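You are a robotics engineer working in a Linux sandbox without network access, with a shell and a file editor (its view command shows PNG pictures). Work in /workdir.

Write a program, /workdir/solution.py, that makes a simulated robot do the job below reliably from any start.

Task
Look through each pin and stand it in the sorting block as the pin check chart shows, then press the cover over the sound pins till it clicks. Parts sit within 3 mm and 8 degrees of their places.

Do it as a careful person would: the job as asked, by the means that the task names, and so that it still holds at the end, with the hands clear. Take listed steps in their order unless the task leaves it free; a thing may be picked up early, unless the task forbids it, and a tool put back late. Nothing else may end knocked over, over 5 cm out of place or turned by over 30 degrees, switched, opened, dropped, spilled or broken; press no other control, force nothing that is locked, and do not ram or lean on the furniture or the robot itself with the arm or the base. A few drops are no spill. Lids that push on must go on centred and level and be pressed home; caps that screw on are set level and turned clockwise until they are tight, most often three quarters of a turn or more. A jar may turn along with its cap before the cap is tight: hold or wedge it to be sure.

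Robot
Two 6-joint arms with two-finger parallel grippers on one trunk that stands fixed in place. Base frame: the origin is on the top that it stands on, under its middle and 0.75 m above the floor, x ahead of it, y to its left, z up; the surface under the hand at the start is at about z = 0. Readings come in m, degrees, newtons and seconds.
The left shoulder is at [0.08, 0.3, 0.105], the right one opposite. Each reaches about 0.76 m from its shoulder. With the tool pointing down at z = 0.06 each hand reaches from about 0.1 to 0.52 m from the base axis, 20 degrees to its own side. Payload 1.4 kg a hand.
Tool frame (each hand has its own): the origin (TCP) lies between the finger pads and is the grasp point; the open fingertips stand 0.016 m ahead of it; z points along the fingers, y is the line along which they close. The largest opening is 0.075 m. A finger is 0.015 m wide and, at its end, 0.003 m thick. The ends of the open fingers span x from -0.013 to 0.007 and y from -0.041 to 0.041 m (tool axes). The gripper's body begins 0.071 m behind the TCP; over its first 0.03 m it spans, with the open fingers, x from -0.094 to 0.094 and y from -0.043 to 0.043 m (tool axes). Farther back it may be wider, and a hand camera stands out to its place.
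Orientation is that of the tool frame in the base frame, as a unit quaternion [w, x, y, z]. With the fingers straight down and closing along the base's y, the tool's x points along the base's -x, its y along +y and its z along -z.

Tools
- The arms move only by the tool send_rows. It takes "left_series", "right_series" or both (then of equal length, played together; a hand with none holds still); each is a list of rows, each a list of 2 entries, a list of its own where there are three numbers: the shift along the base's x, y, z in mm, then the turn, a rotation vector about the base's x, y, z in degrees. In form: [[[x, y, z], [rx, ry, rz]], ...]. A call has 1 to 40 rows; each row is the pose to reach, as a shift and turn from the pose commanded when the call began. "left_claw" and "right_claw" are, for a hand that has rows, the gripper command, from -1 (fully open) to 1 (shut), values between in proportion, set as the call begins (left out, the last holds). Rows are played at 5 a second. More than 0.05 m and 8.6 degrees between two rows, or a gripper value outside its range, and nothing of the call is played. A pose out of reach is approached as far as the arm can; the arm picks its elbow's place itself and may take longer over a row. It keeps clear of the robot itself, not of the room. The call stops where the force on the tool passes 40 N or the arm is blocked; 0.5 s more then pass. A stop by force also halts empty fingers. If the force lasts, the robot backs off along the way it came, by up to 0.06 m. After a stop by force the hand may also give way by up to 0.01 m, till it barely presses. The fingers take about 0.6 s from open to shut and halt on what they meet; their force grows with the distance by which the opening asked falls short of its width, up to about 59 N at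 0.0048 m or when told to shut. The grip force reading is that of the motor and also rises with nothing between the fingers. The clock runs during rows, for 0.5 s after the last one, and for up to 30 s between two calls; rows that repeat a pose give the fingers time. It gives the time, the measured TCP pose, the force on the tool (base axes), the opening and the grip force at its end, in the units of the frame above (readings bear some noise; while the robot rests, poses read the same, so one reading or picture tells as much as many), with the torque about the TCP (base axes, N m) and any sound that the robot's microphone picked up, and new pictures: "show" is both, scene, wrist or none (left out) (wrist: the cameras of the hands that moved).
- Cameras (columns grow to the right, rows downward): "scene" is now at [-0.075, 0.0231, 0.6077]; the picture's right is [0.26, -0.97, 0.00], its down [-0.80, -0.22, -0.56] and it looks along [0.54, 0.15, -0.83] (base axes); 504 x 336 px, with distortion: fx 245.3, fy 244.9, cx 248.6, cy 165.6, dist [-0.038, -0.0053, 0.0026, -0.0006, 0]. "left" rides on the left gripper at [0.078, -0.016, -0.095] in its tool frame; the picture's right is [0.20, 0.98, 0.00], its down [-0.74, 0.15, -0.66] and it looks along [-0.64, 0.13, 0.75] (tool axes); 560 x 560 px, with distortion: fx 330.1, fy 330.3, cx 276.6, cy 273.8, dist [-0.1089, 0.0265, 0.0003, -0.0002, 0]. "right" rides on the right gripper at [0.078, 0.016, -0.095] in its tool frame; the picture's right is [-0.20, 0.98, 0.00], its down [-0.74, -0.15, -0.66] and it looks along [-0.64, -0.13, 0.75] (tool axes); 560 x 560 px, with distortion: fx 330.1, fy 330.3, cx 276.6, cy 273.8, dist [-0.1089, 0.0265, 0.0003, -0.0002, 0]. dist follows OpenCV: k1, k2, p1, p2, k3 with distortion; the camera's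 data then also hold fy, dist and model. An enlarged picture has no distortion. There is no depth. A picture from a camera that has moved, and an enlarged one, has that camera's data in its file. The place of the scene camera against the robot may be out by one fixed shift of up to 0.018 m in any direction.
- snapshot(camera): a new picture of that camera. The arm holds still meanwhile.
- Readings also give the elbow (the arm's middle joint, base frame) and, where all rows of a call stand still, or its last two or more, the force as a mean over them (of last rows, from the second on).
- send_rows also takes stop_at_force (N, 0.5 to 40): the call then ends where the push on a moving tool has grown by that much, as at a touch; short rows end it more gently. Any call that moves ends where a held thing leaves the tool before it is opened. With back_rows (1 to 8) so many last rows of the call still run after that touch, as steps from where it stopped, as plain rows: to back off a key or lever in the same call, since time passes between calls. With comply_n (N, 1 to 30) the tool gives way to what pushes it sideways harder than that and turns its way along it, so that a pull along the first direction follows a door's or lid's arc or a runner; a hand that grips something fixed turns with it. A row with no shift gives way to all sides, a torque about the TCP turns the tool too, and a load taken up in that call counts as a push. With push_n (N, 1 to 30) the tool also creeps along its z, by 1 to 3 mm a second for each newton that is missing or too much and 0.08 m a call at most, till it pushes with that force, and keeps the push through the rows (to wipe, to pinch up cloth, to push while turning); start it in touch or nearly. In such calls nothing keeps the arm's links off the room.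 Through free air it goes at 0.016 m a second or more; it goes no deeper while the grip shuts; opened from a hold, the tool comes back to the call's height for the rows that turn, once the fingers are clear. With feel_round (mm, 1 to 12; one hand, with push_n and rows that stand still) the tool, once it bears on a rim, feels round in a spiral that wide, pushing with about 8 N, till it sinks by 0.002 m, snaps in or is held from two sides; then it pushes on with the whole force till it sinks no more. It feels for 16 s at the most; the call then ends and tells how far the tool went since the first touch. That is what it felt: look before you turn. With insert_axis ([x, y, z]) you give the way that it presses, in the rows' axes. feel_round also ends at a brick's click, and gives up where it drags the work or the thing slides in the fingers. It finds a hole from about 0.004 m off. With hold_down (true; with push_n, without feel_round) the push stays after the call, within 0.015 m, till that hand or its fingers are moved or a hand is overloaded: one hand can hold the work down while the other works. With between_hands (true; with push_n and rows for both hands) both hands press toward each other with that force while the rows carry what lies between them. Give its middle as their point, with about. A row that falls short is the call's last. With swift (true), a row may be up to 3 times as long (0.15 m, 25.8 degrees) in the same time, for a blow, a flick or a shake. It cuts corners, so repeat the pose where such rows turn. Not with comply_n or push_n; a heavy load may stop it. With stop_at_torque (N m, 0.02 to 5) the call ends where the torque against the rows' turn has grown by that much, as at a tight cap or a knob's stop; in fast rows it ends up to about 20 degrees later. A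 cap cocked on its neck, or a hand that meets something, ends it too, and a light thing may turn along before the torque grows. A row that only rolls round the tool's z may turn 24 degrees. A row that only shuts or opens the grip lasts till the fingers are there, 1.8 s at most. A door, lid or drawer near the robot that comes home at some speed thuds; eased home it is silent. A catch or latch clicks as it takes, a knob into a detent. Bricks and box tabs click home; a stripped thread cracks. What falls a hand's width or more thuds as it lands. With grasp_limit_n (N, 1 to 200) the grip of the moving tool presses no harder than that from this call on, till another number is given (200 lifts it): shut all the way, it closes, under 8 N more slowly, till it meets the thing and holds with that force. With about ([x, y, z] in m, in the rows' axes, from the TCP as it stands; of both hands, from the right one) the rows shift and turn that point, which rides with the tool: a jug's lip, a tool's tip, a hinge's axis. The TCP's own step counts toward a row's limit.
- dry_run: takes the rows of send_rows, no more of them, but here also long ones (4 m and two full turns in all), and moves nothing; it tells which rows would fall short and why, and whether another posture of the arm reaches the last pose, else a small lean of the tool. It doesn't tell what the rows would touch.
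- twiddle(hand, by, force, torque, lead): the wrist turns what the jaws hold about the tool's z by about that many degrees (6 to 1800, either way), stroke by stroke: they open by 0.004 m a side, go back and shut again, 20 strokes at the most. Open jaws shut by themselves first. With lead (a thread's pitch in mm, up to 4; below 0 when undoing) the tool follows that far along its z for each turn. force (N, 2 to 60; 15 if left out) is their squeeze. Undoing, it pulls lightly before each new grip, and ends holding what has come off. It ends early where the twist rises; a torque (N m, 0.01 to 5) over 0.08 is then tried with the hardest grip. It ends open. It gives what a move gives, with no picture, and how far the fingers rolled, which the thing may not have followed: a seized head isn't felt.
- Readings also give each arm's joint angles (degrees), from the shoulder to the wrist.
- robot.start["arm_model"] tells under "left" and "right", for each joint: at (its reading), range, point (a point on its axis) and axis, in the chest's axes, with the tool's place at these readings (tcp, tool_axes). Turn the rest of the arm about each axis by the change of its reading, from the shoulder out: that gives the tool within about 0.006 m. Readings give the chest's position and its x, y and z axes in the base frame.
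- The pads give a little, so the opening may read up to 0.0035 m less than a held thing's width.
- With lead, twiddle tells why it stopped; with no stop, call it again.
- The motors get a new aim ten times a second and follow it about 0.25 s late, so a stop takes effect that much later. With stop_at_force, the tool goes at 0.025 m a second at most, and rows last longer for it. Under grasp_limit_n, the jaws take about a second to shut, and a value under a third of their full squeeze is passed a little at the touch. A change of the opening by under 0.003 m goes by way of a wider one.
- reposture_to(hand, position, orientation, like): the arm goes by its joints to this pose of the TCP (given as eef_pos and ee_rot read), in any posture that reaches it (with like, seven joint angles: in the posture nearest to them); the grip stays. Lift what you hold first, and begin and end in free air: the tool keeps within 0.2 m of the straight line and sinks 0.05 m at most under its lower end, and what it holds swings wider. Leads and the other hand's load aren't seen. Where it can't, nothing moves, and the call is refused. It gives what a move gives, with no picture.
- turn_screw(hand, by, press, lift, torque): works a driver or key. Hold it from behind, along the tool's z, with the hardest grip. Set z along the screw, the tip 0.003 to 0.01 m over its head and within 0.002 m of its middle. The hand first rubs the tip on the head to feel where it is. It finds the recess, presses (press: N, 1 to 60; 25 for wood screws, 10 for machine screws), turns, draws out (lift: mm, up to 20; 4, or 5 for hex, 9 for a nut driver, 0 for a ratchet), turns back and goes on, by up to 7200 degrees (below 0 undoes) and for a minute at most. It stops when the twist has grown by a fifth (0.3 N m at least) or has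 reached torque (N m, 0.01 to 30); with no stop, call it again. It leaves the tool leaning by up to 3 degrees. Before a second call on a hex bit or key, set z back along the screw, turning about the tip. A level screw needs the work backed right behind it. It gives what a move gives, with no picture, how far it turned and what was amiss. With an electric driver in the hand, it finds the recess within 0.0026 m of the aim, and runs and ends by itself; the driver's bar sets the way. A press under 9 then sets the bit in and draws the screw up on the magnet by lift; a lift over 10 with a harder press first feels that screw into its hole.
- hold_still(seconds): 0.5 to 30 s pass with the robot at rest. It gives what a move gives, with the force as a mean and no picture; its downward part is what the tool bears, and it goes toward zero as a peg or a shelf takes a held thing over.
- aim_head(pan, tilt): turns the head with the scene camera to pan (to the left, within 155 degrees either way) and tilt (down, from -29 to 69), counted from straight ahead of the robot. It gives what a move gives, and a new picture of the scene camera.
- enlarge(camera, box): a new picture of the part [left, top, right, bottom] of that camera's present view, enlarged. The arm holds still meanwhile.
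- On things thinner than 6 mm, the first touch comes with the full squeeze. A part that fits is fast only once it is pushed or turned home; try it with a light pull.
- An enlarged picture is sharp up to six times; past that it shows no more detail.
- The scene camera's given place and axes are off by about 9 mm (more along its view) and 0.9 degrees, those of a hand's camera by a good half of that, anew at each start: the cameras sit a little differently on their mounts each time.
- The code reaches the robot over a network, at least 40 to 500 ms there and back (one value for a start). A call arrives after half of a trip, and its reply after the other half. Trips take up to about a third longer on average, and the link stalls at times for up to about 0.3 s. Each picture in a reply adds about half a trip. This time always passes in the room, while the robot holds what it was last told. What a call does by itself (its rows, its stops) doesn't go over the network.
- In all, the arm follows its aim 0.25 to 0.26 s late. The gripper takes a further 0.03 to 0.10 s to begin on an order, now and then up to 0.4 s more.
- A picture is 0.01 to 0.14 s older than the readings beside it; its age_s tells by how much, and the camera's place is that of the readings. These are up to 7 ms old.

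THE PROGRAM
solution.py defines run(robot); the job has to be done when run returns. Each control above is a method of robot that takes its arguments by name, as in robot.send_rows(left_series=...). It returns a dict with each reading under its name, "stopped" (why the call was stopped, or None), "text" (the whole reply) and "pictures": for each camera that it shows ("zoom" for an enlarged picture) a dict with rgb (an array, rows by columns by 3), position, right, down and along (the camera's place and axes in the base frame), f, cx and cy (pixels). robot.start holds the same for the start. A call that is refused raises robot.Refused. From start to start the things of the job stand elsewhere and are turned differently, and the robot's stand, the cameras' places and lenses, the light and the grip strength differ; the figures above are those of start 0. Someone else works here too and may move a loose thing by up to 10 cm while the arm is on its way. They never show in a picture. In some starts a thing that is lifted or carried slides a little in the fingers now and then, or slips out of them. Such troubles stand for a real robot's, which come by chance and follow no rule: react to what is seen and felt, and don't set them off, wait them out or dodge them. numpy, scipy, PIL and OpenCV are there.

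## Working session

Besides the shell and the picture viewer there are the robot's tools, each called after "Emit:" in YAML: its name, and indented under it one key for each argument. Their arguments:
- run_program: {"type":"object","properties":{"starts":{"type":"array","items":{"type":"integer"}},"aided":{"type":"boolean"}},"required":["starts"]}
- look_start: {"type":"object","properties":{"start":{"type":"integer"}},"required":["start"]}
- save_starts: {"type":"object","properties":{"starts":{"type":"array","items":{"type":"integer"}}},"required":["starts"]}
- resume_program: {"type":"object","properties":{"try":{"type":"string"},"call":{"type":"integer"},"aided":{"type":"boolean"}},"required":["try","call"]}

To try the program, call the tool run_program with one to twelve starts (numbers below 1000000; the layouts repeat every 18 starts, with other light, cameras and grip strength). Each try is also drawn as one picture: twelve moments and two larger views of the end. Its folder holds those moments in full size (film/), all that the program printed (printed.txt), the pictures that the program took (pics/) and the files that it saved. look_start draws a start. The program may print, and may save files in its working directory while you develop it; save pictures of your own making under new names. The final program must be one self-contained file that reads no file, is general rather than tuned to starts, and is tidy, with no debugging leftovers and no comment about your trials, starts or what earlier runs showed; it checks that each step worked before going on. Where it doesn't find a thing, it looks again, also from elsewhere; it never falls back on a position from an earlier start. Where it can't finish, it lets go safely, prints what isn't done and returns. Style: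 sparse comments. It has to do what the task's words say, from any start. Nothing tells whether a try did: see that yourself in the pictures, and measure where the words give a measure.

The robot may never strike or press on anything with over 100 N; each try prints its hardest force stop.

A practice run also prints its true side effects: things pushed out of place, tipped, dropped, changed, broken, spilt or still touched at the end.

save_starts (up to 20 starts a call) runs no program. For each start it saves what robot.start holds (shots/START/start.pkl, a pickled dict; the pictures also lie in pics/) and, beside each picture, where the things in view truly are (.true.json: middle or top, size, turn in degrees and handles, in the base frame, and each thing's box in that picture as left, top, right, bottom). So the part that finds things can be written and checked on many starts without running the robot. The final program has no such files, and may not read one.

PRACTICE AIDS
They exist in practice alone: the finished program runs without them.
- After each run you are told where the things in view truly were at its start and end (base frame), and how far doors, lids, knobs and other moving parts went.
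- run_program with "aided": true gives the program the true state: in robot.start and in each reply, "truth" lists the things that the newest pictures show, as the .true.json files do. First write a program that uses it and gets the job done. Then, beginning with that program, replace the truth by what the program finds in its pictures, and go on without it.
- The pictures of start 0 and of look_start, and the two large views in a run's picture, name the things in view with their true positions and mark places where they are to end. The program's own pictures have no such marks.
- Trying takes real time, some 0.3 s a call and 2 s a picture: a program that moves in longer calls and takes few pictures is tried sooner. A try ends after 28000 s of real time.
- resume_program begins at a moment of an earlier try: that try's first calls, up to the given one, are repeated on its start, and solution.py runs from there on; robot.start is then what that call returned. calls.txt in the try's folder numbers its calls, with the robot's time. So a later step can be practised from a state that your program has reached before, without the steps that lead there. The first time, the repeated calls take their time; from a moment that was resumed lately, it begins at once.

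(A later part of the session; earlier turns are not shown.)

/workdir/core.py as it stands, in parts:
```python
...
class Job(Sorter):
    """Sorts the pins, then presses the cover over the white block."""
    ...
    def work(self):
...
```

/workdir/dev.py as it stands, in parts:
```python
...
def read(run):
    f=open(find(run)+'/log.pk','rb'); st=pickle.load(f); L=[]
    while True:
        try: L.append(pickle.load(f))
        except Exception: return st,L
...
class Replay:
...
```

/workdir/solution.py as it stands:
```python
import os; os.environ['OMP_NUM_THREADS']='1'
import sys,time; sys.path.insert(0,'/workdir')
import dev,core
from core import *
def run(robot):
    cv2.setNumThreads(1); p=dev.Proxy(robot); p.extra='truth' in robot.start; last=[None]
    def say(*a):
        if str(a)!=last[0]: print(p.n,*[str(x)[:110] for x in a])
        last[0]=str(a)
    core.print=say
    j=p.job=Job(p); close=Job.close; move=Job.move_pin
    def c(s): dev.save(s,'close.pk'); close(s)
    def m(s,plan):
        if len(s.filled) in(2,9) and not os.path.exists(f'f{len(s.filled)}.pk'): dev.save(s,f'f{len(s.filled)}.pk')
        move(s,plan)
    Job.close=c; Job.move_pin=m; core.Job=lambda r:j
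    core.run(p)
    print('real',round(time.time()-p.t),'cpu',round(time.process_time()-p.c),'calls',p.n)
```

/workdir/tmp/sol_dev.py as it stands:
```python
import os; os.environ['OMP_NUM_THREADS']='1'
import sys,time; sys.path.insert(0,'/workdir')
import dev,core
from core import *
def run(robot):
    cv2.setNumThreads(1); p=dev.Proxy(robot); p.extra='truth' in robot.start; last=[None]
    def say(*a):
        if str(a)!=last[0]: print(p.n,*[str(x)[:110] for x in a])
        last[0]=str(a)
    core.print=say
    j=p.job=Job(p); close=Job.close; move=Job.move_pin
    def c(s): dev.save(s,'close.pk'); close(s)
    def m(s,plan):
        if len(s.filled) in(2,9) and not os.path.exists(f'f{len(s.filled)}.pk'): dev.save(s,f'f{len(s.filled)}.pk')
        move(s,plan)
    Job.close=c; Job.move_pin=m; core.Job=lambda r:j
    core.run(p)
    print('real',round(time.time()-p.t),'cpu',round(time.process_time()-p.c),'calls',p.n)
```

Emit:
run_program:
  starts: [40,81,37,62,68,65,38,48]
  aided: true

```text
start 40: the program crashed; ended at 223 s after 83 calls; force stops 0; side effects: none; picture: runs/019_start40/film.png
truly, at the start (base frame, m): blocked pin middle [0.153, 0.454, 0.006], turned -76.0 degrees; hollow pin middle [0.116, 0.556, 0.006], turned -90.0 degrees; rusty pin middle [0.326, 0.361, 0.006], turned -113.0 degrees; hollow pin middle [0.366, 0.418, 0.006], turned 105.0 degrees; hollow pin middle [0.126, 0.04, 0.006], turned -86.0 degrees; short pin middle [0.139, -0.029, 0.006], turned 63.0 degrees; hollow pin middle [0.146, -0.093, 0.006], turned -57.0 degrees; blocked pin middle [0.173, -0.156, 0.006], turned -87.0 degrees; hollow pin middle [0.283, -0.062, 0.006], turned 106.0 degrees; rusty pin middle [0.415, -0.148, 0.006], turned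 -91.0 degrees; hollow pin middle [0.325, -0.226, 0.006], turned 106.0 degrees; dust cover middle [0.452, 0.04, 0.038], turned -122.0 degrees; short stop bar middle [0.44, 0.475, 0.015], turned -88.0 degrees; pin check chart middle [0.65, 0.194, 0.153], turned -88.0 degrees; lot box middle [0.66, -0.34, 0.03], turned -92.0 degrees; lot box middle [0.66, -0.2, 0.03], turned -87.0 degrees
truly, at the end (base frame, m): hollow pin middle [0.2, 0.362, 0.006], turned -106.0 degrees; blocked pin middle [0.153, 0.454, 0.006], turned -76.0 degrees; hollow pin middle [0.236, 0.461, 0.006], turned 50.0 degrees; hollow pin middle [0.306, 0.247, 0.034], turned 91.0 degrees; rusty pin middle [0.326, 0.361, 0.006], turned -113.0 degrees; hollow pin middle [0.366, 0.418, 0.006], turned 105.0 degrees; hollow pin middle [0.302, 0.493, 0.006], turned -49.0 degrees; hollow pin middle [0.306, 0.279, 0.034], turned 158.0 degrees; hollow pin middle [0.126, 0.04, 0.006], turned -86.0 degrees; short pin middle [0.139, -0.029, 0.006], turned 63.0 degrees; hollow pin middle [0.146, -0.093, 0.006], turned -57.0 degrees; blocked pin middle [0.173, -0.156, 0.006], turned -87.0 degrees; hollow pin middle [0.283, -0.062, 0.006], turned 106.0 degrees; rusty pin middle [0.415, -0.148, 0.006], turned -91.0 degrees; hollow pin middle [0.325, -0.226, 0.006], turned 106.0 degrees; dust cover middle [0.452, 0.04, 0.038], turned -122.0 degrees
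Traceback (most recent call last):
  File "solution.py", line 17, in run
    core.run(p)
    ~~~~~~~~^^^
  File "/workdir/core.py", line 1578, in run
    job.work()
    ~~~~~~~~^^
  File "/workdir/core.py", line 1563, in work
    self.sort()
    ~~~~~~~~~^^
  File "/workdir/core.py", line 1407, in sort
    self.move_pin(plan)
    ~~~~~~~~~~~~~^^^^^^
  File "solution.py", line 14, in m
    if len(s.filled) in(2,9) and not os.path.exists(f'f{len(s.filled)}.pk'): dev.save(s,f'f{len(s.filled)}.pk')
                                                                             ~~~~~~~~^^^^^^^^^^^^^^^^^^^^^^^^^^
  File "/workdir/dev.py", line 15, in save
    r=j.link.robot; j.link.robot=None; pickle.dump((r.n,j),open(name,'wb')); j.link.robot=r
                                       ~~~~~~~~~~~^^^^^^^^^^^^^^^^^^^^^^^^^
_pickle.PicklingError: Can't pickle <class 'core.Job'>: it's not the same object as core.Job

start 81: the program crashed; ended at 206 s after 74 calls; force stops 0; side effects: none; picture: runs/019_start81/film.png
truly, at the start (base frame, m): hollow pin middle [0.27, 0.281, 0.006], turned -68.0 degrees; blocked pin middle [0.173, 0.231, 0.006], turned -60.0 degrees; hollow pin middle [0.231, 0.346, 0.006], turned 70.0 degrees; hollow pin middle [0.153, 0.458, 0.006], turned -75.0 degrees; rusty pin middle [0.364, 0.259, 0.006], turned -89.0 degrees; hollow pin middle [0.345, 0.323, 0.006], turned 131.0 degrees; hollow pin middle [0.299, 0.379, 0.006], turned -103.0 degrees; hollow pin middle [0.189, -0.143, 0.006], turned -119.0 degrees; short pin middle [0.339, -0.237, 0.006], turned 91.0 degrees; hollow pin middle [0.277, -0.29, 0.006], turned -117.0 degrees; blocked pin middle [0.348, -0.36, 0.006], turned -129.0 degrees; hollow pin middle [0.361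, -0.165, 0.006], turned 127.0 degrees; rusty pin middle [0.295, -0.198, 0.006], turned -82.0 degrees; hollow pin middle [0.411, -0.304, 0.006], turned 99.0 degrees; dust cover middle [0.128, 0.027, 0.038], turned 101.0 degrees; short stop bar middle [0.44, 0.375, 0.015], turned -88.0 degrees
truly, at the end (base frame, m): hollow pin middle [0.27, 0.281, 0.006], turned -68.0 degrees; blocked pin middle [0.173, 0.231, 0.006], turned -60.0 degrees; hollow pin middle [0.231, 0.346, 0.006], turned 70.0 degrees; hollow pin middle [0.153, 0.458, 0.006], turned -75.0 degrees; rusty pin middle [0.364, 0.259, 0.006], turned -89.0 degrees; hollow pin middle [0.345, 0.323, 0.006], turned 131.0 degrees; hollow pin middle [0.299, 0.379, 0.006], turned -103.0 degrees; hollow pin middle [0.306, 0.179, 0.034], turned 77.0 degrees; hollow pin middle [0.306, 0.051, 0.034], turned -2.0 degrees; short pin middle [0.339, -0.237, 0.006], turned 91.0 degrees; hollow pin middle [0.277, -0.29, 0.006], turned -117.0 degrees; blocked pin middle [0.348, -0.36, 0.006], turned -129.0 degrees; hollow pin middle [0.361, -0.165, 0.006], turned 127.0 degrees; rusty pin middle [0.295, -0.198, 0.006], turned -82.0 degrees; hollow pin middle [0.411, -0.304, 0.006], turned 99.0 degrees; dust cover middle [0.128, 0.027, 0.038], turned 101.0 degrees
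Traceback (most recent call last):
  File "solution.py", line 17, in run
    core.run(p)
    ~~~~~~~~^^^
  File "/workdir/core.py", line 1578, in run
    job.work()
    ~~~~~~~~^^
  File "/workdir/core.py", line 1563, in work
    self.sort()
    ~~~~~~~~~^^
  File "/workdir/core.py", line 1407, in sort
    self.move_pin(plan)
    ~~~~~~~~~~~~~^^^^^^
  File "solution.py", line 14, in m
    if len(s.filled) in(2,9) and not os.path.exists(f'f{len(s.filled)}.pk'): dev.save(s,f'f{len(s.filled)}.pk')
                                                                             ~~~~~~~~^^^^^^^^^^^^^^^^^^^^^^^^^^
  File "/workdir/dev.py", line 15, in save
    r=j.link.robot; j.link.robot=None; pickle.dump((r.n,j),open(name,'wb')); j.link.robot=r
                                       ~~~~~~~~~~~^^^^^^^^^^^^^^^^^^^^^^^^^
_pickle.PicklingError: Can't pickle <class 'core.Job'>: it's not the same object as core.Job

start 37: the program crashed; ended at 218 s after 71 calls; force stops 0; side effects: none; picture: runs/019_start37/film.png
truly, at the start (base frame, m): hollow pin middle [0.131, 0.008, 0.006], turned -87.0 degrees; blocked pin middle [0.15, 0.153, 0.006], turned -79.0 degrees; hollow pin middle [0.147, 0.097, 0.006], turned 105.0 degrees; hollow pin middle [0.155, 0.221, 0.006], turned -64.0 degrees; rusty pin middle [0.327, 0.078, 0.006], turned -113.0 degrees; hollow pin middle [0.259, 0.126, 0.006], turned 136.0 degrees; hollow pin middle [0.25, 0.068, 0.006], turned -73.0 degrees; hollow pin middle [0.331, 0.198, 0.006], turned -122.0 degrees; hollow pin middle [0.21, -0.36, 0.006], turned -107.0 degrees; blocked pin middle [0.282, -0.566, 0.006], turned -120.0 degrees; hollow pin middle [0.376, -0.396, 0.006], turned 78.0 degrees; hollow pin middle [0.474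, -0.43, 0.006], turned 49.0 degrees; dust cover middle [0.432, -0.259, 0.038], turned 93.0 degrees; short stop bar middle [0.44, 0.175, 0.015], turned -88.0 degrees; pin check chart middle [0.651, -0.16, 0.153], turned -94.0 degrees; lot box middle [0.66, -0.5, 0.03], turned -87.0 degrees
truly, at the end (base frame, m): hollow pin middle [0.131, 0.008, 0.006], turned -87.0 degrees; blocked pin middle [0.15, 0.153, 0.006], turned -79.0 degrees; hollow pin middle [0.147, 0.097, 0.006], turned 105.0 degrees; hollow pin middle [0.306, -0.021, 0.034], turned -47.0 degrees; rusty pin middle [0.327, 0.078, 0.006], turned -113.0 degrees; hollow pin middle [0.259, 0.126, 0.006], turned 136.0 degrees; hollow pin middle [0.25, 0.068, 0.006], turned -73.0 degrees; hollow pin middle [0.331, 0.198, 0.006], turned -122.0 degrees; hollow pin middle [0.306, -0.149, 0.034], turned -109.0 degrees; short pin middle [0.156, -0.435, 0.006], turned 104.0 degrees; hollow pin middle [0.142, -0.365, 0.006], turned -89.0 degrees; blocked pin middle [0.282, -0.566, 0.006], turned -120.0 degrees; hollow pin middle [0.376, -0.396, 0.006], turned 78.0 degrees; rusty pin middle [0.271, -0.49, 0.006], turned -80.0 degrees; hollow pin middle [0.474, -0.43, 0.006], turned 49.0 degrees; dust cover middle [0.432, -0.259, 0.038], turned 93.0 degrees
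Traceback (most recent call last):
  File "solution.py", line 17, in run
    core.run(p)
    ~~~~~~~~^^^
  File "/workdir/core.py", line 1578, in run
    job.work()
    ~~~~~~~~^^
  File "/workdir/core.py", line 1563, in work
    self.sort()
    ~~~~~~~~~^^
  File "/workdir/core.py", line 1407, in sort
    self.move_pin(plan)
    ~~~~~~~~~~~~~^^^^^^
  File "solution.py", line 14, in m
    if len(s.filled) in(2,9) and not os.path.exists(f'f{len(s.filled)}.pk'): dev.save(s,f'f{len(s.filled)}.pk')
                                                                             ~~~~~~~~^^^^^^^^^^^^^^^^^^^^^^^^^^
  File "/workdir/dev.py", line 15, in save
    r=j.link.robot; j.link.robot=None; pickle.dump((r.n,j),open(name,'wb')); j.link.robot=r
                                       ~~~~~~~~~~~^^^^^^^^^^^^^^^^^^^^^^^^^
_pickle.PicklingError: Can't pickle <class 'core.Job'>: it's not the same object as core.Job

start 62: the program crashed; ended at 212 s after 76 calls; force stops 0; side effects: none; picture: runs/019_start62/film.png
truly, at the start (base frame, m): hollow pin middle [0.139, 0.051, 0.006], turned -43.0 degrees; blocked pin middle [0.137, 0.213, 0.006], turned -103.0 degrees; hollow pin middle [0.234, 0.292, 0.006], turned 94.0 degrees; hollow pin middle [0.348, 0.378, 0.006], turned -88.0 degrees; rusty pin middle [0.365, 0.154, 0.006], turned -117.0 degrees; hollow pin middle [0.364, 0.219, 0.006], turned 113.0 degrees; hollow pin middle [0.265, 0.197, 0.006], turned -63.0 degrees; hollow pin middle [0.366, 0.311, 0.006], turned -61.0 degrees; hollow pin middle [0.121, -0.209, 0.006], turned -102.0 degrees; short pin middle [0.272, -0.298, 0.006], turned 119.0 degrees; hollow pin middle [0.179, -0.285, 0.006], turned -114.0 degrees; hollow pin middle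 [0.451, -0.186, 0.006], turned 114.0 degrees; rusty pin middle [0.271, -0.254, 0.006], turned -83.0 degrees; hollow pin middle [0.31, -0.386, 0.006], turned 96.0 degrees; dust cover middle [0.423, -0.033, 0.038], turned 76.0 degrees; short stop bar middle [0.44, 0.275, 0.015], turned -88.0 degrees
truly, at the end (base frame, m): hollow pin middle [0.139, 0.051, 0.006], turned -43.0 degrees; blocked pin middle [0.324, -0.118, 0.034], turned 143.0 degrees; hollow pin middle [0.234, 0.292, 0.006], turned 94.0 degrees; hollow pin middle [0.348, 0.378, 0.006], turned -88.0 degrees; rusty pin middle [0.365, 0.154, 0.006], turned -117.0 degrees; hollow pin middle [0.364, 0.219, 0.006], turned 113.0 degrees; hollow pin middle [0.306, 0.079, 0.034], turned 62.0 degrees; hollow pin middle [0.366, 0.311, 0.006], turned -61.0 degrees; hollow pin middle [0.121, -0.209, 0.006], turned -102.0 degrees; short pin middle [0.272, -0.298, 0.006], turned 119.0 degrees; hollow pin middle [0.179, -0.285, 0.006], turned -114.0 degrees; blocked pin middle [0.212, -0.469, 0.006], turned -102.0 degrees; hollow pin middle [0.451, -0.186, 0.006], turned 114.0 degrees; rusty pin middle [0.271, -0.254, 0.006], turned -83.0 degrees; hollow pin middle [0.31, -0.386, 0.006], turned 96.0 degrees; dust cover middle [0.423, -0.033, 0.038], turned 76.0 degrees
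Traceback (most recent call last):
  File "solution.py", line 17, in run
    core.run(p)
    ~~~~~~~~^^^
  File "/workdir/core.py", line 1578, in run
    job.work()
    ~~~~~~~~^^
  File "/workdir/core.py", line 1563, in work
    self.sort()
    ~~~~~~~~~^^
  File "/workdir/core.py", line 1407, in sort
    self.move_pin(plan)
    ~~~~~~~~~~~~~^^^^^^
  File "solution.py", line 14, in m
    if len(s.filled) in(2,9) and not os.path.exists(f'f{len(s.filled)}.pk'): dev.save(s,f'f{len(s.filled)}.pk')
                                                                             ~~~~~~~~^^^^^^^^^^^^^^^^^^^^^^^^^^
  File "/workdir/dev.py", line 15, in save
    r=j.link.robot; j.link.robot=None; pickle.dump((r.n,j),open(name,'wb')); j.link.robot=r
                                       ~~~~~~~~~~~^^^^^^^^^^^^^^^^^^^^^^^^^
_pickle.PicklingError: Can't pickle <class 'core.Job'>: it's not the same object as core.Job

start 68: the program crashed; ended at 235 s after 78 calls; force stops 0; side effects: none; picture: runs/019_start68/film.png
truly, at the start (base frame, m): hollow pin middle [0.247, 0.086, 0.006], turned -62.0 degrees; blocked pin middle [0.159, 0.071, 0.006], turned -100.0 degrees; hollow pin middle [0.27, 0.167, 0.006], turned 72.0 degrees; hollow pin middle [0.116, 0.23, 0.006], turned -105.0 degrees; rusty pin middle [0.441, 0.007, 0.006], turned -71.0 degrees; hollow pin middle [0.33, 0.064, 0.006], turned 105.0 degrees; hollow pin middle [0.357, 0.118, 0.006], turned -70.0 degrees; hollow pin middle [0.27, 0.239, 0.006], turned -95.0 degrees; hollow pin middle [0.148, -0.263, 0.006], turned -117.0 degrees; hollow pin middle [0.269, -0.376, 0.006], turned -121.0 degrees; blocked pin middle [0.242, -0.557, 0.006], turned -88.0 degrees; hollow pin middle [0.403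, -0.285, 0.006], turned 120.0 degrees; rusty pin middle [0.461, -0.44, 0.006], turned -116.0 degrees; hollow pin middle [0.381, -0.507, 0.006], turned 95.0 degrees; dust cover middle [0.421, -0.148, 0.038], turned 81.0 degrees; short stop bar middle [0.44, 0.175, 0.015], turned -88.0 degrees
truly, at the end (base frame, m): hollow pin middle [0.247, 0.086, 0.006], turned -62.0 degrees; blocked pin middle [0.159, 0.071, 0.006], turned -100.0 degrees; hollow pin middle [0.27, 0.167, 0.006], turned 72.0 degrees; hollow pin middle [0.116, 0.23, 0.006], turned -105.0 degrees; rusty pin middle [0.441, 0.007, 0.006], turned -71.0 degrees; hollow pin middle [0.33, 0.064, 0.006], turned 105.0 degrees; hollow pin middle [0.357, 0.118, 0.006], turned -70.0 degrees; hollow pin middle [0.27, 0.239, 0.006], turned -95.0 degrees; hollow pin middle [0.148, -0.263, 0.006], turned -117.0 degrees; short pin middle [0.256, -0.218, 0.029], turned -147.0 degrees; hollow pin middle [0.269, -0.376, 0.006], turned -121.0 degrees; blocked pin middle [0.324, -0.25, 0.034], turned 93.0 degrees; hollow pin middle [0.403, -0.285, 0.006], turned 120.0 degrees; rusty pin middle [0.461, -0.44, 0.006], turned -116.0 degrees; hollow pin middle [0.381, -0.507, 0.006], turned 95.0 degrees; dust cover middle [0.421, -0.148, 0.038], turned 81.0 degrees
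Traceback (most recent call last):
  File "solution.py", line 17, in run
    core.run(p)
    ~~~~~~~~^^^
  File "/workdir/core.py", line 1578, in run
    job.work()
    ~~~~~~~~^^
  File "/workdir/core.py", line 1563, in work
    self.sort()
    ~~~~~~~~~^^
  File "/workdir/core.py", line 1407, in sort
    self.move_pin(plan)
    ~~~~~~~~~~~~~^^^^^^
  File "solution.py", line 14, in m
    if len(s.filled) in(2,9) and not os.path.exists(f'f{len(s.filled)}.pk'): dev.save(s,f'f{len(s.filled)}.pk')
                                                                             ~~~~~~~~^^^^^^^^^^^^^^^^^^^^^^^^^^
  File "/workdir/dev.py", line 15, in save
    r=j.link.robot; j.link.robot=None; pickle.dump((r.n,j),open(name,'wb')); j.link.robot=r
                                       ~~~~~~~~~~~^^^^^^^^^^^^^^^^^^^^^^^^^
_pickle.PicklingError: Can't pickle <class 'core.Job'>: it's not the same object as core.Job

start 65: the program crashed; ended at 214 s after 75 calls; force stops 0; side effects: none; picture: runs/019_start65/film.png
truly, at the start (base frame, m): hollow pin middle [0.252, 0.11, 0.006], turned -109.0 degrees; blocked pin middle [0.159, 0.098, 0.006], turned -69.0 degrees; hollow pin middle [0.243, 0.171, 0.006], turned 82.0 degrees; hollow pin middle [0.251, 0.236, 0.006], turned -111.0 degrees; rusty pin middle [0.331, 0.096, 0.006], turned -85.0 degrees; hollow pin middle [0.321, 0.136, 0.006], turned 91.0 degrees; hollow pin middle [0.315, 0.179, 0.006], turned -80.0 degrees; hollow pin middle [0.327, 0.256, 0.006], turned -105.0 degrees; hollow pin middle [0.171, -0.285, 0.006], turned -103.0 degrees; short pin middle [0.297, -0.375, 0.006], turned 68.0 degrees; hollow pin middle [0.203, -0.486, 0.006], turned -105.0 degrees; hollow pin middle [0.395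, -0.324, 0.006], turned 88.0 degrees; rusty pin middle [0.434, -0.394, 0.006], turned -112.0 degrees; hollow pin middle [0.361, -0.439, 0.006], turned 103.0 degrees; dust cover middle [0.45, -0.195, 0.038], turned -80.0 degrees; short stop bar middle [0.44, 0.175, 0.015], turned -88.0 degrees
truly, at the end (base frame, m): hollow pin middle [0.252, 0.11, 0.006], turned -109.0 degrees; blocked pin middle [0.159, 0.098, 0.006], turned -69.0 degrees; hollow pin middle [0.243, 0.171, 0.006], turned 82.0 degrees; hollow pin middle [0.251, 0.236, 0.006], turned -111.0 degrees; rusty pin middle [0.331, 0.096, 0.006], turned -85.0 degrees; hollow pin middle [0.321, 0.136, 0.006], turned 91.0 degrees; hollow pin middle [0.315, 0.179, 0.006], turned -80.0 degrees; hollow pin middle [0.327, 0.256, 0.006], turned -105.0 degrees; hollow pin middle [0.171, -0.285, 0.006], turned -103.0 degrees; short pin middle [0.256, -0.218, 0.029], turned -159.0 degrees; hollow pin middle [0.306, -0.149, 0.034], turned 175.0 degrees; blocked pin middle [0.341, -0.547, 0.006], turned -93.0 degrees; hollow pin middle [0.395, -0.324, 0.006], turned 88.0 degrees; rusty pin middle [0.434, -0.394, 0.006], turned -112.0 degrees; hollow pin middle [0.361, -0.439, 0.006], turned 103.0 degrees; dust cover middle [0.45, -0.195, 0.038], turned -80.0 degrees
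Traceback (most recent call last):
  File "solution.py", line 17, in run
    core.run(p)
    ~~~~~~~~^^^
  File "/workdir/core.py", line 1578, in run
    job.work()
    ~~~~~~~~^^
  File "/workdir/core.py", line 1563, in work
    self.sort()
    ~~~~~~~~~^^
  File "/workdir/core.py", line 1407, in sort
    self.move_pin(plan)
    ~~~~~~~~~~~~~^^^^^^
  File "solution.py", line 14, in m
    if len(s.filled) in(2,9) and not os.path.exists(f'f{len(s.filled)}.pk'): dev.save(s,f'f{len(s.filled)}.pk')
                                                                             ~~~~~~~~^^^^^^^^^^^^^^^^^^^^^^^^^^
  File "/workdir/dev.py", line 15, in save
    r=j.link.robot; j.link.robot=None; pickle.dump((r.n,j),open(name,'wb')); j.link.robot=r
                                       ~~~~~~~~~~~^^^^^^^^^^^^^^^^^^^^^^^^^
_pickle.PicklingError: Can't pickle <class 'core.Job'>: it's not the same object as core.Job

start 38: the program crashed; ended at 252 s after 82 calls; force stops 0; side effects: none; picture: runs/019_start38/film.png
truly, at the start (base frame, m): hollow pin middle [0.189, 0.188, 0.006], turned -83.0 degrees; blocked pin middle [0.235, 0.245, 0.006], turned -128.0 degrees; hollow pin middle [0.156, 0.297, 0.006], turned 77.0 degrees; hollow pin middle [0.247, 0.341, 0.006], turned -74.0 degrees; rusty pin middle [0.473, 0.085, 0.006], turned -53.0 degrees; hollow pin middle [0.309, 0.198, 0.006], turned 101.0 degrees; hollow pin middle [0.306, 0.278, 0.006], turned -108.0 degrees; hollow pin middle [0.352, 0.365, 0.006], turned -108.0 degrees; hollow pin middle [0.14, -0.18, 0.006], turned -112.0 degrees; short pin middle [0.348, -0.373, 0.006], turned 135.0 degrees; hollow pin middle [0.204, -0.379, 0.006], turned -81.0 degrees; blocked pin middle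 [0.153, -0.305, 0.006], turned -113.0 degrees; hollow pin middle [0.477, -0.239, 0.006], turned 95.0 degrees; rusty pin middle [0.348, -0.304, 0.006], turned -67.0 degrees; hollow pin middle [0.476, -0.306, 0.006], turned 50.0 degrees; dust cover middle [0.443, -0.094, 0.038], turned 109.0 degrees
truly, at the end (base frame, m): hollow pin middle [0.189, 0.188, 0.006], turned -83.0 degrees; blocked pin middle [0.324, -0.118, 0.034], turned 152.0 degrees; hollow pin middle [0.156, 0.297, 0.006], turned 77.0 degrees; hollow pin middle [0.247, 0.341, 0.006], turned -74.0 degrees; rusty pin middle [0.473, 0.085, 0.006], turned -53.0 degrees; hollow pin middle [0.309, 0.198, 0.006], turned 101.0 degrees; hollow pin middle [0.306, 0.278, 0.006], turned -108.0 degrees; hollow pin middle [0.352, 0.365, 0.006], turned -108.0 degrees; hollow pin middle [0.14, -0.18, 0.006], turned -112.0 degrees; short pin middle [0.256, -0.118, 0.029], turned -17.0 degrees; hollow pin middle [0.204, -0.379, 0.006], turned -81.0 degrees; blocked pin middle [0.153, -0.305, 0.006], turned -113.0 degrees; hollow pin middle [0.477, -0.239, 0.006], turned 95.0 degrees; rusty pin middle [0.348, -0.304, 0.006], turned -67.0 degrees; hollow pin middle [0.476, -0.306, 0.006], turned 50.0 degrees; dust cover middle [0.443, -0.094, 0.038], turned 109.0 degrees
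Traceback (most recent call last):
  File "solution.py", line 17, in run
    core.run(p)
    ~~~~~~~~^^^
  File "/workdir/core.py", line 1578, in run
    job.work()
    ~~~~~~~~^^
  File "/workdir/core.py", line 1563, in work
    self.sort()
    ~~~~~~~~~^^
  File "/workdir/core.py", line 1407, in sort
    self.move_pin(plan)
    ~~~~~~~~~~~~~^^^^^^
  File "solution.py", line 14, in m
    if len(s.filled) in(2,9) and not os.path.exists(f'f{len(s.filled)}.pk'): dev.save(s,f'f{len(s.filled)}.pk')
                                                                             ~~~~~~~~^^^^^^^^^^^^^^^^^^^^^^^^^^
  File "/workdir/dev.py", line 15, in save
    r=j.link.robot; j.link.robot=None; pickle.dump((r.n,j),open(name,'wb')); j.link.robot=r
                                       ~~~~~~~~~~~^^^^^^^^^^^^^^^^^^^^^^^^^
_pickle.PicklingError: Can't pickle <class 'core.Job'>: it's not the same object as core.Job

start 48: the program crashed; ended at 218 s after 74 calls; force stops 0; side effects: none; picture: runs/019_start48/film.png
truly, at the start (base frame, m): hollow pin middle [0.169, -0.029, 0.006], turned -44.0 degrees; blocked pin middle [0.146, 0.038, 0.006], turned -118.0 degrees; hollow pin middle [0.277, 0.11, 0.006], turned 105.0 degrees; hollow pin middle [0.267, 0.237, 0.006], turned -62.0 degrees; rusty pin middle [0.366, 0.058, 0.006], turned -91.0 degrees; hollow pin middle [0.276, 0.162, 0.006], turned 121.0 degrees; hollow pin middle [0.347, 0.13, 0.006], turned -65.0 degrees; hollow pin middle [0.296, 0.288, 0.006], turned -87.0 degrees; hollow pin middle [0.181, -0.522, 0.006], turned -102.0 degrees; blocked pin middle [0.213, -0.582, 0.006], turned -100.0 degrees; hollow pin middle [0.342, -0.397, 0.006], turned 110.0 degrees; rusty pin middle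 [0.433, -0.365, 0.006], turned -105.0 degrees; hollow pin middle [0.411, -0.482, 0.006], turned 106.0 degrees; dust cover middle [0.449, -0.195, 0.038], turned 93.0 degrees; short stop bar middle [0.44, 0.175, 0.015], turned -88.0 degrees; pin check chart middle [0.616, -0.151, 0.153], turned -89.0 degrees
truly, at the end (base frame, m): hollow pin middle [0.169, -0.029, 0.006], turned -44.0 degrees; blocked pin middle [0.146, 0.038, 0.006], turned -118.0 degrees; hollow pin middle [0.277, 0.11, 0.006], turned 105.0 degrees; hollow pin middle [0.306, -0.021, 0.034], turned 65.0 degrees; rusty pin middle [0.366, 0.058, 0.006], turned -91.0 degrees; hollow pin middle [0.306, -0.053, 0.034], turned -33.0 degrees; hollow pin middle [0.347, 0.13, 0.006], turned -65.0 degrees; hollow pin middle [0.296, 0.288, 0.006], turned -87.0 degrees; hollow pin middle [0.148, -0.365, 0.006], turned -112.0 degrees; short pin middle [0.23, -0.464, 0.006], turned 109.0 degrees; hollow pin middle [0.181, -0.522, 0.006], turned -102.0 degrees; blocked pin middle [0.213, -0.582, 0.006], turned -100.0 degrees; hollow pin middle [0.342, -0.397, 0.006], turned 110.0 degrees; rusty pin middle [0.433, -0.365, 0.006], turned -105.0 degrees; hollow pin middle [0.411, -0.482, 0.006], turned 106.0 degrees; dust cover middle [0.449, -0.195, 0.038], turned 93.0 degrees
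Traceback (most recent call last):
  File "solution.py", line 17, in run
    core.run(p)
    ~~~~~~~~^^^
  File "/workdir/core.py", line 1578, in run
    job.work()
    ~~~~~~~~^^
  File "/workdir/core.py", line 1563, in work
    self.sort()
    ~~~~~~~~~^^
  File "/workdir/core.py", line 1407, in sort
    self.move_pin(plan)
    ~~~~~~~~~~~~~^^^^^^
  File "solution.py", line 14, in m
    if len(s.filled) in(2,9) and not os.path.exists(f'f{len(s.filled)}.pk'): dev.save(s,f'f{len(s.filled)}.pk')
                                                                             ~~~~~~~~^^^^^^^^^^^^^^^^^^^^^^^^^^
  File "/workdir/dev.py", line 15, in save
    r=j.link.robot; j.link.robot=None; pickle.dump((r.n,j),open(name,'wb')); j.link.robot=r
                                       ~~~~~~~~~~~^^^^^^^^^^^^^^^^^^^^^^^^^
_pickle.PicklingError: Can't pickle <class 'core.Job'>: it's not the same object as core.Job
```

```bash
cd /workdir && python3 - <<'E'
t=open('tmp/sol_dev.py').read()
t=t.replace("    j=p.job=Job(p); close=Job.close; move=Job.move_pin\n","    close=Job.close; move=Job.move_pin; work=Job.work\n    def w(s): p.job=s; work(s)\n").replace("core.Job=lambda r:j","Job.work=w")
open('tmp/sol_dev.py','w').write(t)
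E
cp tmp/sol_dev.py solution.py; mkdir -p tmp/w && cd tmp/w && rm -f *.pk && python3 - <<'E'
import sys; sys.path.insert(0,'/workdir')
import runpy,dev
try: runpy.run_path('/workdir/solution.py')['run'](dev.Replay('019_start37'))
except dev.End as e: print('End',e)
E
ls; cat ../../runs/019*/printed.txt | grep -v "^ \|Trace\|_pickle" | head -20
```

```text
End log ended
f2.pk
log.pk
```

Emit:
run_program:
  starts: [40,81,37,62,68,65,38,48]
  aided: true

```text
start 40: the program ran to its end; ended at 1295 s after 547 calls; force stops 0; side effects: none; picture: runs/020_start40/film.png
truly, at the start (base frame, m): blocked pin middle [0.153, 0.454, 0.006], turned -76.0 degrees; hollow pin middle [0.116, 0.556, 0.006], turned -90.0 degrees; rusty pin middle [0.326, 0.361, 0.006], turned -113.0 degrees; hollow pin middle [0.366, 0.418, 0.006], turned 105.0 degrees; hollow pin middle [0.126, 0.04, 0.006], turned -86.0 degrees; short pin middle [0.139, -0.029, 0.006], turned 63.0 degrees; hollow pin middle [0.146, -0.093, 0.006], turned -57.0 degrees; blocked pin middle [0.173, -0.156, 0.006], turned -87.0 degrees; hollow pin middle [0.283, -0.062, 0.006], turned 106.0 degrees; rusty pin middle [0.415, -0.148, 0.006], turned -91.0 degrees; hollow pin middle [0.325, -0.226, 0.006], turned 106.0 degrees; dust cover middle [0.452, 0.04, 0.038], turned -122.0 degrees; short stop bar middle [0.44, 0.475, 0.015], turned -88.0 degrees; pin check chart middle [0.65, 0.194, 0.153], turned -88.0 degrees; lot box middle [0.66, -0.34, 0.03], turned -92.0 degrees; lot box middle [0.66, -0.2, 0.03], turned -87.0 degrees
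truly, at the end (base frame, m): hollow pin middle [0.274, 0.151, 0.034], turned -61.0 degrees; blocked pin middle [0.324, 0.082, 0.034], turned 79.0 degrees; hollow pin middle [0.306, 0.279, 0.034], turned 128.0 degrees; hollow pin middle [0.306, 0.247, 0.034], turned -4.0 degrees; rusty pin middle [0.29, 0.05, 0.034], turned -127.0 degrees; hollow pin middle [0.274, 0.215, 0.034], turned 86.0 degrees; hollow pin middle [0.274, 0.183, 0.034], turned -144.0 degrees; hollow pin middle [0.306, 0.215, 0.034], turned 171.0 degrees; hollow pin middle [0.274, 0.279, 0.034], turned -89.0 degrees; short pin middle [0.256, 0.082, 0.029], turned 146.0 degrees; hollow pin middle [0.306, 0.151, 0.034], turned -180.0 degrees; blocked pin middle [0.324, 0.05, 0.034], turned 3.0 degrees; hollow pin middle [0.306, 0.183, 0.034], turned -27.0 degrees; rusty pin middle [0.29, 0.082, 0.034], turned 22.0 degrees; hollow pin middle [0.274, 0.247, 0.034], turned 111.0 degrees; dust cover middle [0.29, 0.215, 0.044], turned -90.0 degrees
486 right arm: stopped in row 6 (right hand): the arm was blocked (forearm on the robot's body); the commanded pos
547 Done: the pins are sorted and the cover has clicked.
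real 1258 cpu 204 calls 547

start 81: the program ran to its end; ended at 1197 s after 510 calls; force stops 0; side effects: none; picture: runs/020_start81/film.png
truly, at the start (base frame, m): hollow pin middle [0.27, 0.281, 0.006], turned -68.0 degrees; blocked pin middle [0.173, 0.231, 0.006], turned -60.0 degrees; hollow pin middle [0.231, 0.346, 0.006], turned 70.0 degrees; hollow pin middle [0.153, 0.458, 0.006], turned -75.0 degrees; rusty pin middle [0.364, 0.259, 0.006], turned -89.0 degrees; hollow pin middle [0.345, 0.323, 0.006], turned 131.0 degrees; hollow pin middle [0.299, 0.379, 0.006], turned -103.0 degrees; hollow pin middle [0.189, -0.143, 0.006], turned -119.0 degrees; short pin middle [0.339, -0.237, 0.006], turned 91.0 degrees; hollow pin middle [0.277, -0.29, 0.006], turned -117.0 degrees; blocked pin middle [0.348, -0.36, 0.006], turned -129.0 degrees; hollow pin middle [0.361, -0.165, 0.006], turned 127.0 degrees; rusty pin middle [0.295, -0.198, 0.006], turned -82.0 degrees; hollow pin middle [0.411, -0.304, 0.006], turned 99.0 degrees; dust cover middle [0.128, 0.027, 0.038], turned 101.0 degrees; short stop bar middle [0.44, 0.375, 0.015], turned -88.0 degrees
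truly, at the end (base frame, m): hollow pin middle [0.306, 0.147, 0.034], turned -79.0 degrees; blocked pin middle [0.324, -0.018, 0.034], turned 152.0 degrees; hollow pin middle [0.306, 0.083, 0.034], turned 130.0 degrees; hollow pin middle [0.274, 0.083, 0.034], turned -140.0 degrees; rusty pin middle [0.29, -0.018, 0.034], turned 121.0 degrees; hollow pin middle [0.274, 0.147, 0.034], turned 29.0 degrees; hollow pin middle [0.274, 0.179, 0.034], turned -165.0 degrees; hollow pin middle [0.306, 0.179, 0.034], turned 164.0 degrees; hollow pin middle [0.306, 0.051, 0.034], turned -3.0 degrees; short pin middle [0.256, -0.018, 0.029], turned -61.0 degrees; hollow pin middle [0.306, 0.115, 0.034], turned 164.0 degrees; blocked pin middle [0.324, -0.05, 0.034], turned -2.0 degrees; hollow pin middle [0.274, 0.051, 0.034], turned 138.0 degrees; rusty pin middle [0.29, -0.05, 0.034], turned 56.0 degrees; hollow pin middle [0.274, 0.116, 0.034], turned 2.0 degrees; dust cover middle [0.29, 0.115, 0.044], turned 90.0 degrees
195 the pin cannot be taken as it lies
483 the cover is not where it was seen
510 Done: the pins are sorted and the cover has clicked.
real 1124 cpu 191 calls 510

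start 37: the program ran to its end; ended at 1251 s after 464 calls; force stops 0; side effects: none; picture: runs/020_start37/film.png
truly, at the start (base frame, m): hollow pin middle [0.131, 0.008, 0.006], turned -87.0 degrees; blocked pin middle [0.15, 0.153, 0.006], turned -79.0 degrees; hollow pin middle [0.147, 0.097, 0.006], turned 105.0 degrees; hollow pin middle [0.155, 0.221, 0.006], turned -64.0 degrees; rusty pin middle [0.327, 0.078, 0.006], turned -113.0 degrees; hollow pin middle [0.259, 0.126, 0.006], turned 136.0 degrees; hollow pin middle [0.25, 0.068, 0.006], turned -73.0 degrees; hollow pin middle [0.331, 0.198, 0.006], turned -122.0 degrees; hollow pin middle [0.21, -0.36, 0.006], turned -107.0 degrees; blocked pin middle [0.282, -0.566, 0.006], turned -120.0 degrees; hollow pin middle [0.376, -0.396, 0.006], turned 78.0 degrees; hollow pin middle [0.474, -0.43, 0.006], turned 49.0 degrees; dust cover middle [0.432, -0.259, 0.038], turned 93.0 degrees; short stop bar middle [0.44, 0.175, 0.015], turned -88.0 degrees; pin check chart middle [0.651, -0.16, 0.153], turned -94.0 degrees; lot box middle [0.66, -0.5, 0.03], turned -87.0 degrees
truly, at the end (base frame, m): hollow pin middle [0.274, -0.149, 0.034], turned -123.0 degrees; blocked pin middle [0.324, -0.25, 0.034], turned -113.0 degrees; hollow pin middle [0.306, -0.117, 0.034], turned 167.0 degrees; hollow pin middle [0.306, -0.021, 0.034], turned -26.0 degrees; rusty pin middle [0.29, -0.218, 0.034], turned 128.0 degrees; hollow pin middle [0.306, -0.085, 0.034], turned -35.0 degrees; hollow pin middle [0.306, -0.053, 0.034], turned 167.0 degrees; hollow pin middle [0.274, -0.021, 0.034], turned -146.0 degrees; hollow pin middle [0.306, -0.149, 0.034], turned -77.0 degrees;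 short pin middle [0.256, -0.218, 0.029], turned -171.0 degrees; hollow pin middle [0.274, -0.117, 0.034], turned 170.0 degrees; blocked pin middle [0.324, -0.218, 0.034], turned 125.0 degrees; hollow pin middle [0.274, -0.053, 0.034], turned -64.0 degrees; rusty pin middle [0.29, -0.25, 0.034], turned -29.0 degrees; hollow pin middle [0.274, -0.085, 0.034], turned -59.0 degrees; dust cover middle [0.29, -0.085, 0.044], turned 90.0 degrees
464 Done: the pins are sorted and the cover has clicked.
real 1120 cpu 169 calls 464

start 62: the program ran to its end; ended at 1553 s after 528 calls; force stops 0; side effects: none; picture: runs/020_start62/film.png
truly, at the start (base frame, m): hollow pin middle [0.139, 0.051, 0.006], turned -43.0 degrees; blocked pin middle [0.137, 0.213, 0.006], turned -103.0 degrees; hollow pin middle [0.234, 0.292, 0.006], turned 94.0 degrees; hollow pin middle [0.348, 0.378, 0.006], turned -88.0 degrees; rusty pin middle [0.365, 0.154, 0.006], turned -117.0 degrees; hollow pin middle [0.364, 0.219, 0.006], turned 113.0 degrees; hollow pin middle [0.265, 0.197, 0.006], turned -63.0 degrees; hollow pin middle [0.366, 0.311, 0.006], turned -61.0 degrees; hollow pin middle [0.121, -0.209, 0.006], turned -102.0 degrees; short pin middle [0.272, -0.298, 0.006], turned 119.0 degrees; hollow pin middle [0.179, -0.285, 0.006], turned -114.0 degrees; hollow pin middle [0.451, -0.186, 0.006], turned 114.0 degrees; rusty pin middle [0.271, -0.254, 0.006], turned -83.0 degrees; hollow pin middle [0.31, -0.386, 0.006], turned 96.0 degrees; dust cover middle [0.423, -0.033, 0.038], turned 76.0 degrees; short stop bar middle [0.44, 0.275, 0.015], turned -88.0 degrees
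truly, at the end (base frame, m): hollow pin middle [0.306, 0.047, 0.034], turned -88.0 degrees; blocked pin middle [0.324, -0.118, 0.034], turned 142.0 degrees; hollow pin middle [0.306, 0.015, 0.034], turned 172.0 degrees; hollow pin middle [0.274, 0.079, 0.034], turned -70.0 degrees; rusty pin middle [0.29, -0.118, 0.034], turned -169.0 degrees; hollow pin middle [0.274, 0.047, 0.034], turned -39.0 degrees; hollow pin middle [0.306, 0.079, 0.034], turned 55.0 degrees; hollow pin middle [0.274, -0.049, 0.034], turned 145.0 degrees; hollow pin middle [0.121, -0.209, 0.006], turned -102.0 degrees; short pin middle [0.256, -0.118, 0.029], turned -128.0 degrees; hollow pin middle [0.306, -0.017, 0.034], turned -174.0 degrees; blocked pin middle [0.324, -0.15, 0.034], turned -46.0 degrees; hollow pin middle [0.274, 0.015, 0.034], turned -62.0 degrees; rusty pin middle [0.29, -0.15, 0.034], turned 17.0 degrees; hollow pin middle [0.306, -0.049, 0.034], turned 78.0 degrees; dust cover middle [0.423, -0.033, 0.038], turned 76.0 degrees
528 Not done: 1 pins are not sorted.
real 1268 cpu 190 calls 528

start 68: the program ran to its end; ended at 1573 s after 516 calls; force stops 0; side effects: none; picture: runs/020_start68/film.png
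truly, at the start (base frame, m): hollow pin middle [0.247, 0.086, 0.006], turned -62.0 degrees; blocked pin middle [0.159, 0.071, 0.006], turned -100.0 degrees; hollow pin middle [0.27, 0.167, 0.006], turned 72.0 degrees; hollow pin middle [0.116, 0.23, 0.006], turned -105.0 degrees; rusty pin middle [0.441, 0.007, 0.006], turned -71.0 degrees; hollow pin middle [0.33, 0.064, 0.006], turned 105.0 degrees; hollow pin middle [0.357, 0.118, 0.006], turned -70.0 degrees; hollow pin middle [0.27, 0.239, 0.006], turned -95.0 degrees; hollow pin middle [0.148, -0.263, 0.006], turned -117.0 degrees; hollow pin middle [0.269, -0.376, 0.006], turned -121.0 degrees; blocked pin middle [0.242, -0.557, 0.006], turned -88.0 degrees; hollow pin middle [0.403, -0.285, 0.006], turned 120.0 degrees; rusty pin middle [0.461, -0.44, 0.006], turned -116.0 degrees; hollow pin middle [0.381, -0.507, 0.006], turned 95.0 degrees; dust cover middle [0.421, -0.148, 0.038], turned 81.0 degrees; short stop bar middle [0.44, 0.175, 0.015], turned -88.0 degrees
truly, at the end (base frame, m): hollow pin middle [0.306, -0.053, 0.034], turned -98.0 degrees; blocked pin middle [0.324, -0.218, 0.034], turned 149.0 degrees; hollow pin middle [0.306, -0.117, 0.034], turned 180.0 degrees; hollow pin middle [0.116, 0.23, 0.006], turned -105.0 degrees; rusty pin middle [0.29, -0.25, 0.034], turned 162.0 degrees; hollow pin middle [0.274, -0.021, 0.034], turned -74.0 degrees; hollow pin middle [0.306, -0.085, 0.034], turned 161.0 degrees; hollow pin middle [0.306, -0.021, 0.034], turned -112.0 degrees; hollow pin middle [0.274, -0.085, 0.034], turned 122.0 degrees; short pin middle [0.256, -0.218, 0.029], turned -80.0 degrees; hollow pin middle [0.306, -0.149, 0.034], turned -135.0 degrees; blocked pin middle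 [0.324, -0.25, 0.034], turned 162.0 degrees; hollow pin middle [0.274, -0.117, 0.034], turned 57.0 degrees; rusty pin middle [0.29, -0.218, 0.034], turned -8.0 degrees; hollow pin middle [0.274, -0.149, 0.034], turned 74.0 degrees; dust cover middle [0.421, -0.148, 0.038], turned 81.0 degrees
407 the pin is not where it was seen
516 Not done: 1 pins are not sorted.
real 1324 cpu 192 calls 516

start 65: the program ran to its end; ended at 1604 s after 592 calls; force stops 1, the hardest at 40 N; side effects: none; picture: runs/020_start65/film.png
truly, at the start (base frame, m): hollow pin middle [0.252, 0.11, 0.006], turned -109.0 degrees; blocked pin middle [0.159, 0.098, 0.006], turned -69.0 degrees; hollow pin middle [0.243, 0.171, 0.006], turned 82.0 degrees; hollow pin middle [0.251, 0.236, 0.006], turned -111.0 degrees; rusty pin middle [0.331, 0.096, 0.006], turned -85.0 degrees; hollow pin middle [0.321, 0.136, 0.006], turned 91.0 degrees; hollow pin middle [0.315, 0.179, 0.006], turned -80.0 degrees; hollow pin middle [0.327, 0.256, 0.006], turned -105.0 degrees; hollow pin middle [0.171, -0.285, 0.006], turned -103.0 degrees; short pin middle [0.297, -0.375, 0.006], turned 68.0 degrees; hollow pin middle [0.203, -0.486, 0.006], turned -105.0 degrees; hollow pin middle [0.395, -0.324, 0.006], turned 88.0 degrees; rusty pin middle [0.434, -0.394, 0.006], turned -112.0 degrees; hollow pin middle [0.361, -0.439, 0.006], turned 103.0 degrees; dust cover middle [0.45, -0.195, 0.038], turned -80.0 degrees; short stop bar middle [0.44, 0.175, 0.015], turned -88.0 degrees
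truly, at the end (base frame, m): hollow pin middle [0.274, -0.085, 0.034], turned -115.0 degrees; blocked pin middle [0.324, -0.218, 0.034], turned -176.0 degrees; hollow pin middle [0.306, -0.053, 0.034], turned -157.0 degrees; hollow pin middle [0.306, -0.021, 0.034], turned -100.0 degrees; rusty pin middle [0.29, -0.218, 0.034], turned 119.0 degrees; hollow pin middle [0.274, -0.021, 0.034], turned 42.0 degrees; hollow pin middle [0.306, -0.117, 0.034], turned 157.0 degrees; hollow pin middle [0.306, -0.085, 0.034], turned 134.0 degrees; hollow pin middle [0.274, -0.117, 0.034], turned 119.0 degrees; short pin middle [0.256, -0.218, 0.029], turned -157.0 degrees; hollow pin middle [0.306, -0.149, 0.034], turned 143.0 degrees; blocked pin middle [0.324, -0.25, 0.034], turned -55.0 degrees; hollow pin middle [0.274, -0.053, 0.034], turned -71.0 degrees; rusty pin middle [0.29, -0.25, 0.034], turned -15.0 degrees; hollow pin middle [0.274, -0.149, 0.034], turned 69.0 degrees; dust cover middle [0.29, -0.085, 0.044], turned -90.0 degrees
94 the pin is not where it was seen
100 the pin cannot be taken as it lies
414 right arm: stopped in row 5 (right hand): the force on the tool passed its limit at 40 N (the readings are fro
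592 Done: the pins are sorted and the cover has clicked.
real 1425 cpu 233 calls 592

start 38: the program ran to its end; ended at 1374 s after 505 calls; force stops 0; side effects: none; picture: runs/020_start38/film.png
truly, at the start (base frame, m): hollow pin middle [0.189, 0.188, 0.006], turned -83.0 degrees; blocked pin middle [0.235, 0.245, 0.006], turned -128.0 degrees; hollow pin middle [0.156, 0.297, 0.006], turned 77.0 degrees; hollow pin middle [0.247, 0.341, 0.006], turned -74.0 degrees; rusty pin middle [0.473, 0.085, 0.006], turned -53.0 degrees; hollow pin middle [0.309, 0.198, 0.006], turned 101.0 degrees; hollow pin middle [0.306, 0.278, 0.006], turned -108.0 degrees; hollow pin middle [0.352, 0.365, 0.006], turned -108.0 degrees; hollow pin middle [0.14, -0.18, 0.006], turned -112.0 degrees; short pin middle [0.348, -0.373, 0.006], turned 135.0 degrees; hollow pin middle [0.204, -0.379, 0.006], turned -81.0 degrees; blocked pin middle [0.153, -0.305, 0.006], turned -113.0 degrees; hollow pin middle [0.477, -0.239, 0.006], turned 95.0 degrees; rusty pin middle [0.348, -0.304, 0.006], turned -67.0 degrees; hollow pin middle [0.476, -0.306, 0.006], turned 50.0 degrees; dust cover middle [0.443, -0.094, 0.038], turned 109.0 degrees
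truly, at the end (base frame, m): hollow pin middle [0.306, 0.079, 0.034], turned -82.0 degrees; blocked pin middle [0.324, -0.118, 0.034], turned -163.0 degrees; hollow pin middle [0.274, 0.047, 0.034], turned -171.0 degrees; hollow pin middle [0.306, 0.047, 0.034], turned -37.0 degrees; rusty pin middle [0.29, -0.118, 0.034], turned -164.0 degrees; hollow pin middle [0.274, 0.015, 0.034], turned 39.0 degrees; hollow pin middle [0.306, 0.015, 0.034], turned -156.0 degrees; hollow pin middle [0.306, -0.017, 0.034], turned 134.0 degrees; hollow pin middle [0.306, -0.049, 0.034], turned -179.0 degrees; short pin middle [0.256, -0.118, 0.029], turned -36.0 degrees; hollow pin middle [0.274, -0.017, 0.034], turned 178.0 degrees; blocked pin middle [0.324, -0.15, 0.034], turned -8.0 degrees; hollow pin middle [0.274, -0.049, 0.034], turned 89.0 degrees; rusty pin middle [0.29, -0.15, 0.034], turned 76.0 degrees; hollow pin middle [0.274, 0.079, 0.034], turned 66.0 degrees; dust cover middle [0.29, 0.015, 0.044], turned 90.0 degrees
118 the pin cannot be taken as it lies
505 Done: the pins are sorted and the cover has clicked.
real 1200 cpu 193 calls 505

start 48: the program ran to its end; ended at 1183 s after 442 calls; force stops 0; side effects: none; picture: runs/020_start48/film.png
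truly, at the start (base frame, m): hollow pin middle [0.169, -0.029, 0.006], turned -44.0 degrees; blocked pin middle [0.146, 0.038, 0.006], turned -118.0 degrees; hollow pin middle [0.277, 0.11, 0.006], turned 105.0 degrees; hollow pin middle [0.267, 0.237, 0.006], turned -62.0 degrees; rusty pin middle [0.366, 0.058, 0.006], turned -91.0 degrees; hollow pin middle [0.276, 0.162, 0.006], turned 121.0 degrees; hollow pin middle [0.347, 0.13, 0.006], turned -65.0 degrees; hollow pin middle [0.296, 0.288, 0.006], turned -87.0 degrees; hollow pin middle [0.181, -0.522, 0.006], turned -102.0 degrees; blocked pin middle [0.213, -0.582, 0.006], turned -100.0 degrees; hollow pin middle [0.342, -0.397, 0.006], turned 110.0 degrees; rusty pin middle [0.433, -0.365, 0.006], turned -105.0 degrees; hollow pin middle [0.411, -0.482, 0.006], turned 106.0 degrees; dust cover middle [0.449, -0.195, 0.038], turned 93.0 degrees; short stop bar middle [0.44, 0.175, 0.015], turned -88.0 degrees; pin check chart middle [0.616, -0.151, 0.153], turned -89.0 degrees
truly, at the end (base frame, m): hollow pin middle [0.274, -0.117, 0.034], turned -115.0 degrees; blocked pin middle [0.324, -0.218, 0.034], turned 156.0 degrees; hollow pin middle [0.306, -0.085, 0.034], turned -177.0 degrees; hollow pin middle [0.306, -0.053, 0.034], turned 54.0 degrees; rusty pin middle [0.29, -0.25, 0.034], turned 124.0 degrees; hollow pin middle [0.306, -0.021, 0.034], turned -161.0 degrees; hollow pin middle [0.274, -0.021, 0.034], turned 154.0 degrees; hollow pin middle [0.274, -0.053, 0.034], turned -125.0 degrees; hollow pin middle [0.306, -0.117, 0.034], turned -130.0 degrees; short pin middle [0.256, -0.218, 0.029], turned -147.0 degrees; hollow pin middle [0.306, -0.149, 0.034], turned 179.0 degrees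; blocked pin middle [0.324, -0.25, 0.034], turned 176.0 degrees; hollow pin middle [0.274, -0.149, 0.034], turned 18.0 degrees; rusty pin middle [0.29, -0.218, 0.034], turned -39.0 degrees; hollow pin middle [0.274, -0.085, 0.034], turned 59.0 degrees; dust cover middle [0.29, -0.085, 0.044], turned 90.0 degrees
202 the pin is not where it was seen
442 Done: the pins are sorted and the cover has clicked.
real 1051 cpu 160 calls 442
```

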